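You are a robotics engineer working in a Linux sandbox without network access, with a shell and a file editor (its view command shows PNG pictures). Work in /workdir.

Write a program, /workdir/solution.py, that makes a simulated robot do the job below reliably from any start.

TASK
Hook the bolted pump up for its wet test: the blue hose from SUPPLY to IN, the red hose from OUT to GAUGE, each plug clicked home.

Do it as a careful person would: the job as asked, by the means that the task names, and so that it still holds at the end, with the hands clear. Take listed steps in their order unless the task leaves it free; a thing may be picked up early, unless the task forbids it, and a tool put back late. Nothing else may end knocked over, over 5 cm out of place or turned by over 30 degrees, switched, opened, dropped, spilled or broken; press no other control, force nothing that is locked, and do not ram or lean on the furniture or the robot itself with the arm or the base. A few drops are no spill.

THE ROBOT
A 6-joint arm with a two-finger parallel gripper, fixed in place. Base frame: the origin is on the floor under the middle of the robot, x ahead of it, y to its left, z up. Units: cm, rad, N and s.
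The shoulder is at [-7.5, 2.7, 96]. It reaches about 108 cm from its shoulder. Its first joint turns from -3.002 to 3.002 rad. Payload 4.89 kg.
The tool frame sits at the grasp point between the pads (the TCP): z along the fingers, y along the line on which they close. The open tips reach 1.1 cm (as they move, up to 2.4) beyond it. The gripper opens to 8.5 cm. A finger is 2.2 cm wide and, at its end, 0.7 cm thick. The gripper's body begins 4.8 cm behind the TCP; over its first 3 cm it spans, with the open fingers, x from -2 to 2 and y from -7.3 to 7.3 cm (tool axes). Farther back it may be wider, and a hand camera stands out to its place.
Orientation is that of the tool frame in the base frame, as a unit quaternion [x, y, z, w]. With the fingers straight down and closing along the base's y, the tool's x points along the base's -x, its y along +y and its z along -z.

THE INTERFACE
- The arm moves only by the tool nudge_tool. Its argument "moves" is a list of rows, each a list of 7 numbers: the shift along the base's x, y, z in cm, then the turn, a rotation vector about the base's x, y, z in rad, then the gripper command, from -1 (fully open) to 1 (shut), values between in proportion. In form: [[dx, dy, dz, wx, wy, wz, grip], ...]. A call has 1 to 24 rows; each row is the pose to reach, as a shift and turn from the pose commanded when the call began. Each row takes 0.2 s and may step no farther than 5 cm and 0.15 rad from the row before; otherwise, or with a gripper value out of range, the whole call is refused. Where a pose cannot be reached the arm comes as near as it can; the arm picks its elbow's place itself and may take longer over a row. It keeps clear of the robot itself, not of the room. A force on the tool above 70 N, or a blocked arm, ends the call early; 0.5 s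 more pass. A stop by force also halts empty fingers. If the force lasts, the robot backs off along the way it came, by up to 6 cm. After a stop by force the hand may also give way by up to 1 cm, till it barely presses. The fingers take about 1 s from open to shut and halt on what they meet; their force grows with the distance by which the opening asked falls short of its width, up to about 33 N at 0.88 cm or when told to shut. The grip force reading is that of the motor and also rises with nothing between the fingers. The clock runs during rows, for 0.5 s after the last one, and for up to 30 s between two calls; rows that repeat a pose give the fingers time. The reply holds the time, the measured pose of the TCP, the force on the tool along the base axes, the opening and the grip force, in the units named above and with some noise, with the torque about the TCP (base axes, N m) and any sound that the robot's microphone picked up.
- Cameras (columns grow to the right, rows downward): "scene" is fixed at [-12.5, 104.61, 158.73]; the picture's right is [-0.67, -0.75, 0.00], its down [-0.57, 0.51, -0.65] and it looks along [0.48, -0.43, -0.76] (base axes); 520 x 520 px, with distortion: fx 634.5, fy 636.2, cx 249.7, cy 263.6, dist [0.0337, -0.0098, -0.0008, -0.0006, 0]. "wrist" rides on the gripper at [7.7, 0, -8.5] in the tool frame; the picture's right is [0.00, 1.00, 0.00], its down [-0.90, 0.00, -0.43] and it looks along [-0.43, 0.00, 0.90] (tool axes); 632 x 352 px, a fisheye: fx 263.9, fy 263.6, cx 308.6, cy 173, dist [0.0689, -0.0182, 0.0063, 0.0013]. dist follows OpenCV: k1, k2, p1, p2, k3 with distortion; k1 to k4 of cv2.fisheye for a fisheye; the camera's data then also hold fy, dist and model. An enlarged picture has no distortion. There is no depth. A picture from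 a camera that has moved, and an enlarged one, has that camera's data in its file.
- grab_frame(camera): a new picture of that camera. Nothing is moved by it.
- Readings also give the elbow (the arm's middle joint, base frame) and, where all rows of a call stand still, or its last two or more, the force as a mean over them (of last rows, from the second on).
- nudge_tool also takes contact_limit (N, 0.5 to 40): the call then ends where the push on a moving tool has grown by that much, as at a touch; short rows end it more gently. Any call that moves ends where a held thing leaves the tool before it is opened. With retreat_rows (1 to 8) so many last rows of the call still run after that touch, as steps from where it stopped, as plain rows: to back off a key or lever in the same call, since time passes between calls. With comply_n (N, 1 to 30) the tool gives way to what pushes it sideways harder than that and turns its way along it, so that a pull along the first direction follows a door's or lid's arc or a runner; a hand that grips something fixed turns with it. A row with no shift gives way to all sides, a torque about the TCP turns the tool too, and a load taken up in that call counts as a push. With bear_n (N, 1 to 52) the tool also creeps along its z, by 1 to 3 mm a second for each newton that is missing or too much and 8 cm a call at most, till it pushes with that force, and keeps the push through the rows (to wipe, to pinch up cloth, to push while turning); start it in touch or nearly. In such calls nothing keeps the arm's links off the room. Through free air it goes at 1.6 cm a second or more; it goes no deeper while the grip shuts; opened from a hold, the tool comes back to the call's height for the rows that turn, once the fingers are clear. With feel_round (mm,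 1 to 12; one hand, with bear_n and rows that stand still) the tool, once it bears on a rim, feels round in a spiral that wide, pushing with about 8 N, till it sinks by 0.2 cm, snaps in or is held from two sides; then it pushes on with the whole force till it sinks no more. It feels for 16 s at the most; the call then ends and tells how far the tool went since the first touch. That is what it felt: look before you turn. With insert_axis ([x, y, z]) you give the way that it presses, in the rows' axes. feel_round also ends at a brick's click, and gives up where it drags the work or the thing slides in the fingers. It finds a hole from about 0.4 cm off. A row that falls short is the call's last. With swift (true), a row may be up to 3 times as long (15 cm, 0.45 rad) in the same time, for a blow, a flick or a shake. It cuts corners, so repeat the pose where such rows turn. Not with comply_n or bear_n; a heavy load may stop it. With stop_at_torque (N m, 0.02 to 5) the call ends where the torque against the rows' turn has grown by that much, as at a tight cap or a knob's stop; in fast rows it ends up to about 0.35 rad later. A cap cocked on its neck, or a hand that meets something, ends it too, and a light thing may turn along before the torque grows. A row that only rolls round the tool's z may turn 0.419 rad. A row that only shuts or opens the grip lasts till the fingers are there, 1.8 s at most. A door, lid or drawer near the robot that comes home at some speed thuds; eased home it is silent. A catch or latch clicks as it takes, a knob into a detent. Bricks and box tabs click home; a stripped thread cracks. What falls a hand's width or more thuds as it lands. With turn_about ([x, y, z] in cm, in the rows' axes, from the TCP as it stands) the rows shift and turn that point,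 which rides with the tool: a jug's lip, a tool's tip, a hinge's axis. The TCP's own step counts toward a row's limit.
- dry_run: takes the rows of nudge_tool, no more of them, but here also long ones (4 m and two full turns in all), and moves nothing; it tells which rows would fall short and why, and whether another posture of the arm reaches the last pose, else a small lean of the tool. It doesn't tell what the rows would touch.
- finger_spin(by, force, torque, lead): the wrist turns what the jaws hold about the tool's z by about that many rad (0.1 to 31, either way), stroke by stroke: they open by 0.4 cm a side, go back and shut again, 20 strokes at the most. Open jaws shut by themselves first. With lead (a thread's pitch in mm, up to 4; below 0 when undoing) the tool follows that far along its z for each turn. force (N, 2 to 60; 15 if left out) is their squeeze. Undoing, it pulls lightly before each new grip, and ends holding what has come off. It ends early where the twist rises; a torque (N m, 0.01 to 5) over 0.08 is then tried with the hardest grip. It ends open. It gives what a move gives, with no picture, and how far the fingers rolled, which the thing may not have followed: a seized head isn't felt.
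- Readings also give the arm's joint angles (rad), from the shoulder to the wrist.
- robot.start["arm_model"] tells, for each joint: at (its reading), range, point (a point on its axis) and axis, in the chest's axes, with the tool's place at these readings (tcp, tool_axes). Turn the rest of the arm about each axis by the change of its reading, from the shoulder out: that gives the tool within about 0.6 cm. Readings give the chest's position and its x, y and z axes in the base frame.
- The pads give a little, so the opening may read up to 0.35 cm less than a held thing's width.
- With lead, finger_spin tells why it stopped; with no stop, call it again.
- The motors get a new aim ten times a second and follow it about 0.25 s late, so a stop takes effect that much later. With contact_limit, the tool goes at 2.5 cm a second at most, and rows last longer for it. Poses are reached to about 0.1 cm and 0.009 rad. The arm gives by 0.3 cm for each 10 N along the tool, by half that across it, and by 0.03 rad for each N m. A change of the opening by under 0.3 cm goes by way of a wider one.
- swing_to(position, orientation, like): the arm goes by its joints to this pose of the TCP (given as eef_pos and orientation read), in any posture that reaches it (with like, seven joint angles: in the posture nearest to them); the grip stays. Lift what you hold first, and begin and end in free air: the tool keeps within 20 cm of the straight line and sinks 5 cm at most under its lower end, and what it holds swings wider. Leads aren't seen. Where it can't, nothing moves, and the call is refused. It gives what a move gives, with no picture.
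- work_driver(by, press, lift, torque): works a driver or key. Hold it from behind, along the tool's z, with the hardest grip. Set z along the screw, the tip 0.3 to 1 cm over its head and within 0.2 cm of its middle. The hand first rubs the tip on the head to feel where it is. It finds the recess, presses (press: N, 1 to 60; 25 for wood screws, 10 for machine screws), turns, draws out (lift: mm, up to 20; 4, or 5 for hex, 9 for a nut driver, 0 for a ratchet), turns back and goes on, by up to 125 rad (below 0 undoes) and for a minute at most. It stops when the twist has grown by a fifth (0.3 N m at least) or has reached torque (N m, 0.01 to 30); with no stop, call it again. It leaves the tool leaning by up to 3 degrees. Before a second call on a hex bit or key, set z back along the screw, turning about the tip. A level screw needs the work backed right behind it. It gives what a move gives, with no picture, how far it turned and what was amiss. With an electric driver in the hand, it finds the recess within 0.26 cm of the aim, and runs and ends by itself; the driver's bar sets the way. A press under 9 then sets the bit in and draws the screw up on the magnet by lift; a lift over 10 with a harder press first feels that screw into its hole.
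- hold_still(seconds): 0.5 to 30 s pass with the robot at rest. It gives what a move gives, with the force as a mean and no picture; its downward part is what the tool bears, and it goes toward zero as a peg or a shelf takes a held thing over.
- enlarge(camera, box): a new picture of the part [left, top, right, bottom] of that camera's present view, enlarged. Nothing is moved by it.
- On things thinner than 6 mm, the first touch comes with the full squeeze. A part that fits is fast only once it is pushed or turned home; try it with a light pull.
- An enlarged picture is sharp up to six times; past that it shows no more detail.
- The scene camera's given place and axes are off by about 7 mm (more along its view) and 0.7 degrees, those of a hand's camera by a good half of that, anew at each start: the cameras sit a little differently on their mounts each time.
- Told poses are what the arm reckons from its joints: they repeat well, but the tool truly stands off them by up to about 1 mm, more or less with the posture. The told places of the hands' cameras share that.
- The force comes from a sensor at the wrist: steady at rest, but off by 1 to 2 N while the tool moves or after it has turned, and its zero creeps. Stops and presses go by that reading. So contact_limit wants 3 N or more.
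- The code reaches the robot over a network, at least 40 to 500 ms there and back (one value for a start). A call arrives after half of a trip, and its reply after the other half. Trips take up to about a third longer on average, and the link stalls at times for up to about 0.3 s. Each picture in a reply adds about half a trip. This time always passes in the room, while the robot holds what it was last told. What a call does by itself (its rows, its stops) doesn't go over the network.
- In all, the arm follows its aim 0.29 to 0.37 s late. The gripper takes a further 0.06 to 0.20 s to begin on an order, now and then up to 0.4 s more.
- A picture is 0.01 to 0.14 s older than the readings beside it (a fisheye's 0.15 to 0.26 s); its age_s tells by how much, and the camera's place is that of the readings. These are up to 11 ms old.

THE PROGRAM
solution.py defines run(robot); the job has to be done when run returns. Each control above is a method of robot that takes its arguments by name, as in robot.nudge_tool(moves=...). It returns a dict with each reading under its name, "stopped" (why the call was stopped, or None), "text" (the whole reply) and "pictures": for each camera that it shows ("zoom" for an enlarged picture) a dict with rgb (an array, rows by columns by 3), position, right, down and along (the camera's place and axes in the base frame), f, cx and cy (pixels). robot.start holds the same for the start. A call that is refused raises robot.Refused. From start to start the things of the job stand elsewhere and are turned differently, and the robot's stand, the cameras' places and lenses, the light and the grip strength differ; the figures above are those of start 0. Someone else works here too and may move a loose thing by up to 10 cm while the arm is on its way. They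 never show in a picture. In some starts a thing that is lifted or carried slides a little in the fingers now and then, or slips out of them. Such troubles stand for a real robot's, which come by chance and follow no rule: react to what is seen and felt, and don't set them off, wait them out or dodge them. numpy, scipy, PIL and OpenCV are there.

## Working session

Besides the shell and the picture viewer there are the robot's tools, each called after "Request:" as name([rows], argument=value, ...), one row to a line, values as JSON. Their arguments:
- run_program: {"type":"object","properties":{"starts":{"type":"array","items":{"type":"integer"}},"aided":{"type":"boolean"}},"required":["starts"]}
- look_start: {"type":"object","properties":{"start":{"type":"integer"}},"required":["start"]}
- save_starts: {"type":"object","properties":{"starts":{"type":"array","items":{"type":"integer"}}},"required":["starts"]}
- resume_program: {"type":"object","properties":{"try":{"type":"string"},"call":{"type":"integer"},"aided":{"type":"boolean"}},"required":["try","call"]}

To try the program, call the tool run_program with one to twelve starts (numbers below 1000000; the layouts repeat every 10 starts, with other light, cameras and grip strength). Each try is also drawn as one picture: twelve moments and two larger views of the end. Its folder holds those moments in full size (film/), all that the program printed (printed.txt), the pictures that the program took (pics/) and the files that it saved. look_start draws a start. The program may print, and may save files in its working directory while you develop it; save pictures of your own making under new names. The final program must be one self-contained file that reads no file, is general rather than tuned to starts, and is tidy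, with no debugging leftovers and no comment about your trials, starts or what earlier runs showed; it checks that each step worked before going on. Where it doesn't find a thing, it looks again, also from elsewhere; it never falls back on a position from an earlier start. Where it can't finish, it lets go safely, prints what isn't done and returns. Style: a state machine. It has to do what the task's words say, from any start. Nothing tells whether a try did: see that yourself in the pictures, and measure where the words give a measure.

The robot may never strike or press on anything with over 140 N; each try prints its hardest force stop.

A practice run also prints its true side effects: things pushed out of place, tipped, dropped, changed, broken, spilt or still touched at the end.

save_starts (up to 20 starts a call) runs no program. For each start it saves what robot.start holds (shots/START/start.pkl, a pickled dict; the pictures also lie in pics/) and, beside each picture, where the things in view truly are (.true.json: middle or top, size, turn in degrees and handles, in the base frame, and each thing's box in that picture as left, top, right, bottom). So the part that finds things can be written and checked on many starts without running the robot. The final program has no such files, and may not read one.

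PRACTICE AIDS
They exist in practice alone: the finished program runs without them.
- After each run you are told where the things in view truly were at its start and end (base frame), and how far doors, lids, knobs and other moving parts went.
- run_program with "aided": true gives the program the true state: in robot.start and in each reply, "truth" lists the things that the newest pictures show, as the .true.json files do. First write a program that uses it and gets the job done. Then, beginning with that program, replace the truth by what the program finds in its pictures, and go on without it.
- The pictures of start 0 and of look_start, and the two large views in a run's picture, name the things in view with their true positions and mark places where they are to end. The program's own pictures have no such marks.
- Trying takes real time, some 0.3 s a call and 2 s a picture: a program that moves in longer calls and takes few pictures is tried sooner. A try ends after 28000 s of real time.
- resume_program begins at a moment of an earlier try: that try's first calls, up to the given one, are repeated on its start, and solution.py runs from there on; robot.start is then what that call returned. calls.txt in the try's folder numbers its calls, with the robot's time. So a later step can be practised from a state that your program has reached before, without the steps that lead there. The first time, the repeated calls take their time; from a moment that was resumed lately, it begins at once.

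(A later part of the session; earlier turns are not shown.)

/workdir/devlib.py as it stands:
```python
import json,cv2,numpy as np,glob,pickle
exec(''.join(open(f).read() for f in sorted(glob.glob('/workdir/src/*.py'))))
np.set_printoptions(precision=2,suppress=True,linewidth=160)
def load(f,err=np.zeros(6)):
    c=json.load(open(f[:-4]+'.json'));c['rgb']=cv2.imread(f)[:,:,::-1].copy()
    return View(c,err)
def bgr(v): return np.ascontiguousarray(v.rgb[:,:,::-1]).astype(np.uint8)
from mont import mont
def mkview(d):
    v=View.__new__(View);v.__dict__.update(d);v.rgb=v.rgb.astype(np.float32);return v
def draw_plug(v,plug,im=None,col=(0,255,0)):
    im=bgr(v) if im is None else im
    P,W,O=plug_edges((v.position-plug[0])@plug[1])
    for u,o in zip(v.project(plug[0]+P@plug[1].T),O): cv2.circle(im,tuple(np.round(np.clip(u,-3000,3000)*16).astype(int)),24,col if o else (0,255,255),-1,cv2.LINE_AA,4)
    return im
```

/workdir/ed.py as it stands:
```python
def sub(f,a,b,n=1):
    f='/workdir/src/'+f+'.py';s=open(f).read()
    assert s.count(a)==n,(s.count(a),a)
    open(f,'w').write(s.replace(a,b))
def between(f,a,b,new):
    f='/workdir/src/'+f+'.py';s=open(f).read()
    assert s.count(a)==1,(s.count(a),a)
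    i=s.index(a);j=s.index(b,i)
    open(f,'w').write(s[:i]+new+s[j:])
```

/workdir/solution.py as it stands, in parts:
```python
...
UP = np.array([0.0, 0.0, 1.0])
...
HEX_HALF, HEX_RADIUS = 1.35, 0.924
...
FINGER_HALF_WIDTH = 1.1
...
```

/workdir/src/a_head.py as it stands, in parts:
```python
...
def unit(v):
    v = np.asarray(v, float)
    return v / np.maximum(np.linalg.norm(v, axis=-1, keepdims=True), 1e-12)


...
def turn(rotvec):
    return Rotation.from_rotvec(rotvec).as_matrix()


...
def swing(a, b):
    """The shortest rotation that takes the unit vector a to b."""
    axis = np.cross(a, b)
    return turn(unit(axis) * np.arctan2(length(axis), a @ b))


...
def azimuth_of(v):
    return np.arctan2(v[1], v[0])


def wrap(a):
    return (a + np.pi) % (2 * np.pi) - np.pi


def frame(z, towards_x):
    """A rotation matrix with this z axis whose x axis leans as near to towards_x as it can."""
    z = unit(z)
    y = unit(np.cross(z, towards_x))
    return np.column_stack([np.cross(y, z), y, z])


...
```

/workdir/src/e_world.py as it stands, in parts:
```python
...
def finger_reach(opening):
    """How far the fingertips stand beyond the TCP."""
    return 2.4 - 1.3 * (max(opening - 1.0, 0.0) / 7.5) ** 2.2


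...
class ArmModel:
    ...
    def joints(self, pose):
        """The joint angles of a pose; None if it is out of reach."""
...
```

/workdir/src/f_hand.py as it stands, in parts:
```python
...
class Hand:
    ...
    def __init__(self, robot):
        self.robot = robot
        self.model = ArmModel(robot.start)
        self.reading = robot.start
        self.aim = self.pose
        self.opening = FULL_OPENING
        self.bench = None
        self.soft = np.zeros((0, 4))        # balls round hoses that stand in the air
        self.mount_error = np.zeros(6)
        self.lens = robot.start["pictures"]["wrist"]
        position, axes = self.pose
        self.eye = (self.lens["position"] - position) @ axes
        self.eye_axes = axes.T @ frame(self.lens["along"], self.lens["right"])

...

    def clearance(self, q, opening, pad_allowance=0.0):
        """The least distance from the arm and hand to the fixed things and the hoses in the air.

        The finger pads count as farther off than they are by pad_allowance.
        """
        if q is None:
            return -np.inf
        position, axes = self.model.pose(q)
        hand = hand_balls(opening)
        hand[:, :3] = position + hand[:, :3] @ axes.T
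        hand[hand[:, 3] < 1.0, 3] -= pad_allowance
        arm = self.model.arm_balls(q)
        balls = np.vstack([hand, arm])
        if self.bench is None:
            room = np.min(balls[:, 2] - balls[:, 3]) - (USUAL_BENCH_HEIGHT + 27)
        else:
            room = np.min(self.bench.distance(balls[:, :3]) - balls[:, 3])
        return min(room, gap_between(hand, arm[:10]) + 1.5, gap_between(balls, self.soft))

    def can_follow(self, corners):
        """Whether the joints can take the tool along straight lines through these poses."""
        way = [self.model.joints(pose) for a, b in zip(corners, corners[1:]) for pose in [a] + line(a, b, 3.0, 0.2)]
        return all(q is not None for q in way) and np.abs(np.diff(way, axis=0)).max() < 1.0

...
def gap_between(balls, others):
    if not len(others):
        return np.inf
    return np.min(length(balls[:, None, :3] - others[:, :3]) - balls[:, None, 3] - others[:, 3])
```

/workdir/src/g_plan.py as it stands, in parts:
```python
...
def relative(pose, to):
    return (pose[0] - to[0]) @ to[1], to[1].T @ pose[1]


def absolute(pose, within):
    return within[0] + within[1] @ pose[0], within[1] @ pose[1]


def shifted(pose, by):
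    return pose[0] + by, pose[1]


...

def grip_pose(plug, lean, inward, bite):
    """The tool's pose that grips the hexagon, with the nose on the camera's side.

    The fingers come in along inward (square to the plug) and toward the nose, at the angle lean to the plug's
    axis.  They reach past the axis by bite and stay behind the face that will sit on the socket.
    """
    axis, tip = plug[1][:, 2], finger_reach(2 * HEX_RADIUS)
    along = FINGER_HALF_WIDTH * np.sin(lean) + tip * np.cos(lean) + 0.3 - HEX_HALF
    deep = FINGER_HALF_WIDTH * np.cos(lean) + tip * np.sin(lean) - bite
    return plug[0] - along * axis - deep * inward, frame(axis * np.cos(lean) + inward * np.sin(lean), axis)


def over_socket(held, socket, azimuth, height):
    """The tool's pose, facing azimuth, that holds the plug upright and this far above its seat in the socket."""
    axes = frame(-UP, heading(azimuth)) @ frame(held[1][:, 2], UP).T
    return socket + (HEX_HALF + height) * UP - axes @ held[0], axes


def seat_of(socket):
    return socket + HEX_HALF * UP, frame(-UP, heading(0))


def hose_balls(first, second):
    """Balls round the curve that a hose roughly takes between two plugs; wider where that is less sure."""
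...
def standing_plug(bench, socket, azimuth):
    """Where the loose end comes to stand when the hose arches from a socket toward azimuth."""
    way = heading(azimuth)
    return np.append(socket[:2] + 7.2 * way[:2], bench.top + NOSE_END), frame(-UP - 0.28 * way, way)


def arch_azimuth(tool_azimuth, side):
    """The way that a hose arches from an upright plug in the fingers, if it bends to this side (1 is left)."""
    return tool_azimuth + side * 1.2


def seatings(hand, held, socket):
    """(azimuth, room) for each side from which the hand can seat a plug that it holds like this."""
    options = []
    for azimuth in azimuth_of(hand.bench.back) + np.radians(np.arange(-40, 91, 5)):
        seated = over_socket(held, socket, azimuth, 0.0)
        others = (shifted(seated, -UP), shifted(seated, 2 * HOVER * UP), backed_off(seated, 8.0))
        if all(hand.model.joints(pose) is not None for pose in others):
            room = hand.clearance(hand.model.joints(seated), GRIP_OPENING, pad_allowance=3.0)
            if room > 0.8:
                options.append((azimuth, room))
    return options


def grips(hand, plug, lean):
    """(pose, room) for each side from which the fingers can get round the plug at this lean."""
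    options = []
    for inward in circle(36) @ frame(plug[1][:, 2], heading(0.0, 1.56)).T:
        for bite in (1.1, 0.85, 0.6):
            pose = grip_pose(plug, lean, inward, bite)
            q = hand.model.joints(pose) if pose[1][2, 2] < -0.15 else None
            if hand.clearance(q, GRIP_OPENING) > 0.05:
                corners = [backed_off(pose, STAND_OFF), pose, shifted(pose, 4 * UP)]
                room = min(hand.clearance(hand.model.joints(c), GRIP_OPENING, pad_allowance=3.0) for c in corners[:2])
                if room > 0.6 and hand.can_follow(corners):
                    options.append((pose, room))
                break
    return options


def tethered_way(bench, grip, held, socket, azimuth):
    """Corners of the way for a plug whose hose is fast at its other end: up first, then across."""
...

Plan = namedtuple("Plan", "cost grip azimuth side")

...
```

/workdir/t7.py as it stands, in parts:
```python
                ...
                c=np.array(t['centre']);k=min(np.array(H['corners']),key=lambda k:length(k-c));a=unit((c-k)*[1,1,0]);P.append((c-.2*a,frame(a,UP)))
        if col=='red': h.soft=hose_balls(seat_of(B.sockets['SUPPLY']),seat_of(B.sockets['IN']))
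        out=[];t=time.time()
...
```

```bash
cd /workdir; python3 - <<'E'
from ed import *
sub('f_hand','def clearance(self, q, opening, pad_allowance=0.0):','def clearance(self, q, opening, pad_allowance=0.0, hoses=None):')
sub('f_hand','''        return min(room, gap_between(hand, arm[:10]) + 1.5, gap_between(balls, self.soft))''','''        to_hoses = [gap_between(balls, hose) for hose in (hoses or self.hoses).values()]
        return min(room, gap_between(hand, arm[:10]) + 1.5, *to_hoses)''')
sub('f_hand','self.soft = np.zeros((0, 4))        # balls round hoses that stand in the air','self.hoses = {}                     # by colour, balls round the hoses that stand in the air')
sub('f_hand','''    if not len(others):
        return np.inf
''','')
sub('g_plan','def seatings(hand, held, socket):','def seatings(hand, held, socket, hoses):')
sub('g_plan','hand.model.joints(seated), GRIP_OPENING, pad_allowance=3.0)','hand.model.joints(seated), GRIP_OPENING, pad_allowance=3.0, hoses=hoses)')
s=open('src/g_plan.py').read()
s=s[:s.index('Plan = namedtuple')]+'''Plan = namedtuple("Plan", "cost plug lean bite grip azimuth side lay_at")


def plan_plugging(hand, colour, plug, other, socket, tethered):
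    """The best grip on a plug with the side from which to seat it; other is the hose's other plug, if known.

    A first plug is seated so that the loose end comes to stand in the open, a second so that the hose twists least.
    """
    bench, plans = hand.bench, []
    hoses_then = dict(hand.hoses)
    if tethered:
        hoses_then[colour] = hose_balls(other, seat_of(socket))[:-2]
    for lean in np.radians(np.arange(30, 76, 5)):
        options = grips(hand, plug, lean)
        ways_in = seatings(hand, relative(plug, options[0][0]), socket, hoses_then) if options else []
        for (grip, bite, grip_room), (azimuth, seat_room) in itertools.product(options, ways_in):
            cost = abs(lean - 0.9) + max(2.2 - grip_room, 0) ** 2 + max(2.2 - seat_room, 0) ** 2
            side = 1 if other is None else np.sign((other[0] - plug[0]) @ grip[1][:, 1])
            if tethered:
                facing = azimuth_of(swing(plug[1][:, 2], -UP) @ grip[1][:, 2])
                hose_swing = azimuth_of(socket - other[0]) - azimuth_of(plug[0] - other[0])
                cost += 0.4 * abs(wrap(azimuth - facing - hose_swing))
            else:
                cost += 1.5 * wrap(arch_azimuth(azimuth, side) - azimuth_of(bench.left - bench.back)) ** 2
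                cost += 3 * abs(grip[1][2, 1])
            plans.append(Plan(cost, plug, lean, bite, grip, azimuth, side, None))
    for plan in sorted(plans, key=lambda p: p.cost):
        way = tethered_way(bench, plan.grip, relative(plug, plan.grip), socket, plan.azimuth)
        if not tethered or hand.can_follow(way):
            return plan
    return None


def plan_relaying(hand, colour, plug, other, socket, worth):
    """A grip on a lying plug and a pose to let go of it at, from where plugging it in costs less than worth."""
    bench = hand.bench
    options = [(lean, *option) for lean in np.radians([90, 100, 80, 110, 70, 120, 60, -90, -100, -80, -70])
               for option in sorted(grips(hand, plug, lean), key=lambda o: abs(o[0][1][2, 1]))[:1]]
    level = swing(plug[1][:, 2], unit(plug[1][:, 2] * [1, 1, 0]))
    aside = (plug[0] - bench.middle) @ bench.left
    for pull, ahead, yaw in itertools.product((8, 14, 22, 40), (14, 10), (0, 0.4, -0.4, 0.9, -0.9)):
        place = bench.middle - ahead * bench.back + (aside - np.clip(aside, -pull, pull)) * bench.left
        laid = place + HEX_RADIUS * UP, turn(yaw * UP) @ level @ plug[1]
        for lean, grip, bite, _ in options:
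            end = absolute(relative(grip, plug), laid)
            way = [grip, shifted(grip, 3 * UP), shifted(end, 3 * UP), end]
            if hand.can_follow(way) and hand.clearance(hand.model.joints(end), GRIP_OPENING) > 0:
                then = plan_plugging(hand, colour, laid, other and absolute(relative(other, plug), laid), socket, False)
                if then and then.cost < worth:
                    return Plan(then.cost, plug, lean, bite, grip, None, None, end)
                break
    return None


def plan_first_plug(hand, colour, plugs, socket):
    """Choose the end of a loose hose to plug in first, or to lay down better where the arm can't get at it well."""
    ends = [(plug, next((other for other in plugs if other is not plug), None)) for plug in plugs]
    plans = []
    for yaw in (0, 0.2, -0.2):          # shutting fingers turn a lying plug by this much
        for plug, other in ends:
            plans.append(plan_plugging(hand, colour, (plug[0], turn(yaw * UP) @ plug[1]), other, socket, False))
        best = min(filter(None, plans), key=lambda plan: plan.cost, default=None)
        if best and best.cost < 1.6:
            return best
    ends.sort(key=lambda end: 0 if end[1] is None else np.cross(end[0][1][:, 2], end[1][0] - end[0][0])[2])
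    for plug, other in ends:
        relaying = plan_relaying(hand, colour, plug, other, socket, 1.3 if best else np.inf)
        if relaying:
            return relaying
    return best


'''
open('src/g_plan.py','w').write(s)
sub('g_plan','''    """(pose, room) for each side from which the fingers''','''    """(pose, bite, room) for each side from which the fingers''')
sub('g_plan','options.append((pose, room))','options.append((pose, bite, room))')
between('g_plan','def grip_pose','def over_socket','''def grip_pose(plug, lean, inward, bite):
    """The tool's pose that grips the hexagon.

    The fingers come in along inward (square to the plug) and toward the nose, at the angle lean to the plug's
    axis.  They reach past the axis by bite and stay behind the face that will sit on the socket.  The camera is
    on the nose's side, or with a negative lean on the hose's.
    """
    axis, tip = plug[1][:, 2], finger_reach(2 * HEX_RADIUS)
    sine, cosine = abs(np.sin(lean)), np.cos(lean)
    along = FINGER_HALF_WIDTH * sine + tip * cosine + 0.3 - HEX_HALF
    deep = FINGER_HALF_WIDTH * abs(cosine) + tip * sine - bite
    return plug[0] - along * axis - deep * inward, frame(axis * cosine + inward * sine, np.sign(lean) * axis)


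''')
s=open('t7.py').read()
a=s.index("        if col=='red'")
s=s[:a]+'''        h.hoses={'blue':hose_balls(seat_of(B.sockets['SUPPLY']),seat_of(B.sockets['IN']))} if col=='red' else {}
        t=time.time();S=B.sockets[so];pl=plan_first_plug(h,col,P,S)
        out=pl and (('relay',pl.plug[0],pl.lay_at[0],round(float(pl.cost),2)) if pl.lay_at else np.array([pl.cost,np.degrees(pl.lean),np.degrees(pl.azimuth),pl.side]))
        f=standing_plug(B,S,arch_azimuth(pl.azimuth or .7,1));h.hoses[col]=hose_balls(seat_of(S),f)[:-2]
        pl=plan_plugging(h,col,f,seat_of(S),B.sockets['IN' if col=='blue' else 'GAUGE'],True)
        print(s,col,out,'| 2nd',pl and np.array([pl.cost,np.degrees(pl.lean),np.degrees(azimuth_of(pl.grip[1][:,2])),np.degrees(pl.azimuth)]),round(time.time()-t,1))
'''
open('t7.py','w').write(s)
E
python3 t7.py | sed 's/array//g;s/  */ /g'
```

```text
0 blue [ 0.12 50. 55. 1. ] | 2nd [ 0.3 50. 19.23 0. ] 3.4
0 red [ 0.79 75. 40. 1. ] | 2nd [ 0.43 50. 13.25 20. ] 1.4
1 blue [ 0.29 50. 60. 1. ] | 2nd [ 0.21 50. 33.59 10. ] 2.7
1 red [ 0.4 55. 40. 1. ] | 2nd [ 0.32 50. 4. 0. ] 2.7
2 blue [ 0.12 50. 55. 1. ] | 2nd [ 0.3 50. 19.23 0. ] 2.5
2 red ('relay', ([36.37, 77.99, 74.8 ]), ([32.17, 70.46, 76.61]), 0.47) | 2nd [ 0.35 50. 13.36 10. ] 2.4
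3 blue [ 0.11 50. 55. 1. ] | 2nd [ 0.3 50. 19.23 0. ] 2.5
3 red [ 0.63 60. 40. 1. ] | 2nd [ 0.35 50. 13.25 10. ] 1.6
4 blue [ 0.14 50. 60. 1. ] | 2nd [ 0.21 50. 33.59 10. ] 2.5
4 red [ 1.1 55. 40. 1. ] | 2nd [ 0.32 50. 4. 0. ] 1.6
5 blue [ 0.12 50. 55. 1. ] | 2nd [ 0.3 50. 19.23 0. ] 4.0
5 red [ 0.78 75. 40. 1. ] | 2nd [ 0.53 50. 13.25 25. ] 1.8
6 blue [ 0.12 50. 55. 1. ] | 2nd [ 0.3 50. 19.23 0. ] 2.9
6 red [ 7.15 75. -35. -1. ] | 2nd None 29.5
7 blue [ 0.12 50. 55. 1. ] | 2nd [ 0.3 50. 19.23 0. ] 2.7
7 red ('relay', ([41.52, 82.08, 74.8 ]), ([36.95, 74.17, 76.46]), 0.42) | 2nd [ 0.32 50. 4.11 0. ] 3.2
8 blue [ 0.12 50. 55. 1. ] | 2nd [ 0.3 50. 19.23 0. ] 2.8
8 red [ 0.66 75. 50. 1. ] | 2nd [ 0.22 50. 23.39 10. ] 1.5
9 blue [ 0.12 50. 55. 1. ] | 2nd [ 0.3 50. 19.23 0. ] 2.8
9 red [ 0.56 70. 45. 1. ] | 2nd [ 0.29 50. 18.31 10. ] 1.7
```

```bash
cd /workdir && ls && wc -l src/*.py && cat src/a_head.py src/b_view.py src/c_sockets.py
```

```text
base.py
devlib.py
e1.py
e2.py
e3.py
e4.py
e5.py
ed.py
geo.py
m1.py
mont.py
pics
runs
shots
solution.py
src
start0
t1.py
t2.py
t3.py
t4.py
t5.py
t6.py
t7.py
t8.py
v
   94 src/a_head.py
   63 src/b_view.py
  109 src/c_sockets.py
  207 src/d_plugs.py
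  123 src/e_world.py
  159 src/f_hand.py
  182 src/g_plan.py
  937 total
"""Hook the pump up for its wet test: blue hose SUPPLY to IN, red hose OUT to GAUGE.

Units are cm, rad, N and s.  A pose is a pair (position, rotation matrix) in the base frame.
"""
import itertools
from collections import Counter, namedtuple
from enum import Enum, auto

import cv2
import numpy as np
from scipy import ndimage
from scipy.optimize import least_squares
from scipy.spatial.transform import Rotation

UP = np.array([0.0, 0.0, 1.0])

# The job, and the sockets from right to left as the hook-up chart draws them.
STEPS = (("blue", "SUPPLY"), ("blue", "IN"), ("red", "OUT"), ("red", "GAUGE"))
SOCKET_NAMES = ("RETURN", "SUPPLY", "IN", "OUT", "GAUGE", "DRAIN")

# Sizes of the parts.
USUAL_BENCH_HEIGHT = 74.0       # only aims the first pictures; the height is then measured
SOCKET_HEIGHT = 10.85           # rim above the bench
SOCKET_RADIUS = 1.065
MANIFOLD_SPAN, PUMP_SPAN = 7.6, 13.7
HEX_HALF, HEX_RADIUS = 1.3, 0.918
NOSE_END, NOSE_RADIUS, NOSE_CHAMFER = 2.7, 0.4, 0.12    # ends count from the middle of the hexagon
FERRULE_END, FERRULE_RADIUS = -2.3, 0.55
HOSE_LENGTH, HOSE_RADIUS = 40.0, 0.4

# The hand, in tool axes.
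FULL_OPENING, GRIP_OPENING = 8.5, 4.2
FINGER_HALF_WIDTH = 1.1

STAND_OFF = 5.0                 # the fingers wait this far from a plug
HOVER = 3.0                     # a plug waits this far above its seat


# ---------------------------------------------------------------- geometry

def unit(v):
    v = np.asarray(v, float)
    return v / np.maximum(np.linalg.norm(v, axis=-1, keepdims=True), 1e-12)


def length(v):
    return np.linalg.norm(v, axis=-1)


def turn(rotvec):
    return Rotation.from_rotvec(rotvec).as_matrix()


def turn_between(start, end):
    return Rotation.from_matrix(end @ start.T).as_rotvec()


def swing(a, b):
    """The shortest rotation that takes the unit vector a to b."""
    axis = np.cross(a, b)
    return turn(unit(axis) * np.arctan2(length(axis), a @ b))


def angle(a, b):
    return np.arccos(np.clip(unit(a) @ unit(b), -1, 1))


def heading(azimuth, dip=0.0):
    """The unit vector with this compass direction that points down by dip."""
    return np.array([np.cos(azimuth) * np.cos(dip), np.sin(azimuth) * np.cos(dip), -np.sin(dip)])


def azimuth_of(v):
    return np.arctan2(v[1], v[0])


def wrap(a):
    return (a + np.pi) % (2 * np.pi) - np.pi


def frame(z, towards_x):
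    """A rotation matrix with this z axis whose x axis leans as near to towards_x as it can."""
    z = unit(z)
    y = unit(np.cross(z, towards_x))
    return np.column_stack([np.cross(y, z), y, z])


def line(start, end, step, turn_step=0.12):
    """Poses along the straight way from start to end, without the start."""
    shift, rotvec = end[0] - start[0], turn_between(start[1], end[1])
    n = max(1, int(np.ceil(max(length(shift) / step, length(rotvec) / turn_step))))
    return [(start[0] + shift * k / n, turn(rotvec * k / n) @ start[1]) for k in range(1, n + 1)]


# ---------------------------------------------------------------- pictures

class View:
    """An enlarged (distortion-free) picture with the pose of its camera."""

    def __init__(self, picture, mount_error=np.zeros(6)):
        self.rgb = np.asarray(picture["rgb"], np.float32)
        self.f = picture["f"]
        self.centre = np.array([picture["cx"], picture["cy"]])
        self.told_position = np.array(picture["position"], float)
        self.told_axes = frame(picture["along"], picture["right"])
        self.correct(mount_error)

    def correct(self, mount_error):
        """Allow for the shift and turn (camera axes) by which the camera sits off its told place."""
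        self.position = self.told_position + self.told_axes @ mount_error[:3]
        self.axes = self.told_axes @ turn(mount_error[3:])

    def depth(self, points):
        return (points - self.position) @ self.axes[:, 2]

    def project(self, points):
        local = (points - self.position) @ self.axes
        return self.centre + self.f * local[..., :2] / np.maximum(local[..., 2:], 1e-3)

    def rays(self, pixels):
        flat = (np.asarray(pixels, float) - self.centre) / self.f
        return unit(flat @ self.axes[:, :2].T + self.axes[:, 2])

    def on_level(self, pixels, z):
        rays = self.rays(pixels)
        return self.position + rays * (z - self.position[2]) / np.minimum(rays[..., 2:], -1e-3)

    def contains(self, pixels, margin=0.0):
        size = np.array(self.rgb.shape[1::-1]) - 1
        return np.all((pixels >= margin) & (pixels <= size - margin), axis=-1)


def sample(image, pixels):
    """Values of an image at an array of (column, row) places; zero outside it."""
    grid = np.clip(pixels, -1e4, 1e4).astype(np.float32).reshape(pixels.shape[0], -1, 2)
    values = cv2.remap(image, grid, None, cv2.INTER_LINEAR, borderMode=cv2.BORDER_CONSTANT)
    return values.reshape(pixels.shape[:-1] + image.shape[2:])


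def blur(image, sigma):
    return cv2.GaussianBlur(image, (0, 0), sigma)


def peaks(score, threshold, size):
    """(column, row) of the local maxima of a score image, best first."""
    top = (score > threshold) & (score == ndimage.maximum_filter(score, size))
    spots = cv2.connectedComponentsWithStats(top.astype(np.uint8))[3][1:]
    return sorted(spots, key=lambda s: -score[int(round(s[1])), int(round(s[0]))])


def meeting_point(origins, rays):
    """The point nearest to all rays, and by how much each ray misses it."""
    across = np.eye(3) - rays[:, :, None] * rays[:, None, :]
    point = np.linalg.lstsq(across.sum(0), np.einsum("nij,nj->i", across, origins), rcond=None)[0]
    return point, length(np.cross(point - origins, rays))


# ---------------------------------------------------------------- finding the sockets

def circle(count):
    angles = np.arange(count) * 2 * np.pi / count
    return np.column_stack([np.cos(angles), np.sin(angles), np.zeros(count)])


def socket_rays(view, z):
    """Rays to whatever looks like a level brass ring round a dark bore at about the height z."""
    per_cm, half = 12, 42
    corner = view.on_level(view.centre, z) - [half, half, 0]
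    steps = np.arange(2 * half * per_cm) / per_cm
    level = corner + np.stack(np.broadcast_arrays(steps[None, :], steps[:, None], 0.0), axis=-1)
    plan = blur(sample(view.rgb, view.project(level)), 0.7)
    red = plan[..., 0]
    warmth = (red - plan[..., 2]) / (red + 10)
    ring = np.zeros((2 * per_cm + 1,) * 2, np.uint8)
    cv2.circle(ring, (per_cm, per_cm), round(0.8 * per_cm), 1)
    dimmest = cv2.erode(red, ring)
    score = (dimmest - blur(red, 1.2)) / (dimmest + 20)
    score[cv2.erode(warmth, ring) < 0.2] = 0
    return [unit(corner + np.append(spot, 0) / per_cm - view.position)
            for spot in peaks(score, 0.2, 2 * per_cm)[:12]]


def socket_candidates(sightings, z):
    """Places near the height z where rays of several pictures meet, with the count of those rays."""
    if len(sightings) < 2:
        return []
    origins, rays = map(np.array, zip(*sightings))
    found = []
    for i, j in itertools.combinations(range(len(rays)), 2):
        if length(origins[i] - origins[j]) < 4:
            continue
        point, miss = meeting_point(origins[[i, j]], rays[[i, j]])
        if miss.max() < 0.4 and abs(point[2] - z) < 6:
            agree = length(np.cross(point - origins, rays)) < 0.5
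            found.append((meeting_point(origins[agree], rays[agree])[0], agree.sum()))
    distinct = []
    for point, votes in sorted(found, key=lambda f: -f[1]):
        if all(length(point - other) > 1.5 for other, _ in distinct):
            distinct.append((point, votes))
    return distinct


def socket_row(candidates):
    """Name the six sockets: three pairs (tank, pump, gauge stand) side by side at one height."""
    def pairs(span):
        return [(a, b) for a, b in itertools.permutations(candidates, 2)
                if np.cross(a[0], b[0])[2] > 0 and abs(length(b[0] - a[0]) - span) < 0.8]

    best, best_votes = None, 0
    for tank, pump, stand in itertools.product(pairs(MANIFOLD_SPAN), pairs(PUMP_SPAN), pairs(MANIFOLD_SPAN)):
        points, votes = map(np.array, zip(*tank, *pump, *stand))
        gaps = np.diff(points, axis=0)
        in_line = np.all(unit(gaps) @ unit(gaps[2]) > 0.85)
        side_by_side = all(11 < length(gap) < 26 for gap in gaps[1::2])
        if in_line and side_by_side and np.ptp(points[:, 2]) < 2 and votes.sum() > best_votes:
            best, best_votes = dict(zip(SOCKET_NAMES, points)), votes.sum()
    return best


def rim_of(view, guess):
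    """Where a close picture shows the middle of a socket's rim, with the distance that its size gives."""
    per_cm, half = 50, 2.6
    steps = np.arange(-half, half, 1 / per_cm)
    level = guess + np.stack(np.broadcast_arrays(steps[None, :], steps[:, None], 0.0), axis=-1)
    plan = blur(sample(blur(view.rgb, 0.8), view.project(level)), 1.0)
    ring = np.zeros((2 * per_cm + 1,) * 2, np.float32)
    cv2.circle(ring, (per_cm, per_cm), round(0.82 * per_cm), 1, round(0.28 * per_cm))
    mean, square = (cv2.filter2D(plan ** power, -1, ring / ring.sum()) for power in (1, 2))
    unevenness = np.sqrt(np.maximum(square - mean ** 2, 0).sum(-1))
    spots = peaks((mean - blur(plan, 0.15 * per_cm))[..., 1] / (unevenness + 6), 1.0, per_cm)
    if not spots:
        return None
    middle, radius = spots[0] / per_cm, SOCKET_RADIUS
    spokes = circle(120)[:, :2]
    for reach in (0.2, 0.1, 0.06):
        radii = radius + np.arange(-reach, reach, 0.01)
        profiles = sample(plan, (middle + spokes[:, None] * radii[:, None]) * per_cm)
        slope = length(ndimage.gaussian_filter1d(profiles, 1.5, axis=1, order=1, mode="nearest"))
        edge = middle + spokes * radii[slope.argmax(1), None]
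        fit = least_squares(lambda c: length(edge - c[:2]) - c[2], [*middle, radius], loss="cauchy", f_scale=0.015)
        middle, radius = fit.x[:2], fit.x[2]
    if np.mean(np.abs(fit.fun) < 0.025) < 0.6 or abs(radius / SOCKET_RADIUS - 1) > 0.15:
        return None
    seen = guess + np.append(middle - half, 0) - view.position
    return view.position + seen * SOCKET_RADIUS / radius


def adjust(sockets, sightings):
    """Fit the sockets' places and the camera's mounting error to sightings from many wrist angles.

    A sighting is (socket name, view, the rim's middle in that camera's axes).
    """
    def misfit(x):
        places = dict(zip(sockets, x[6:].reshape(-1, 3)))
        errors = [x[:3] / [0.4, 0.4, 1.0], x[3:6] / 0.006]
        errors += [(places[name] - sockets[name]) / 10 for name in sockets]
        for name, view, local in sightings:
            view.correct(x[:6])
            error = (places[name] - view.position) @ view.axes - local
            errors.append((error - 0.6 * unit(local) * (error @ unit(local))) / 0.05)
        return np.concatenate(errors)

    fit = least_squares(misfit, np.concatenate([np.zeros(6), *sockets.values()]), loss="soft_l1", f_scale=2.0)
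    return dict(zip(sockets, fit.x[6:].reshape(-1, 3))), fit.x[:6]
```

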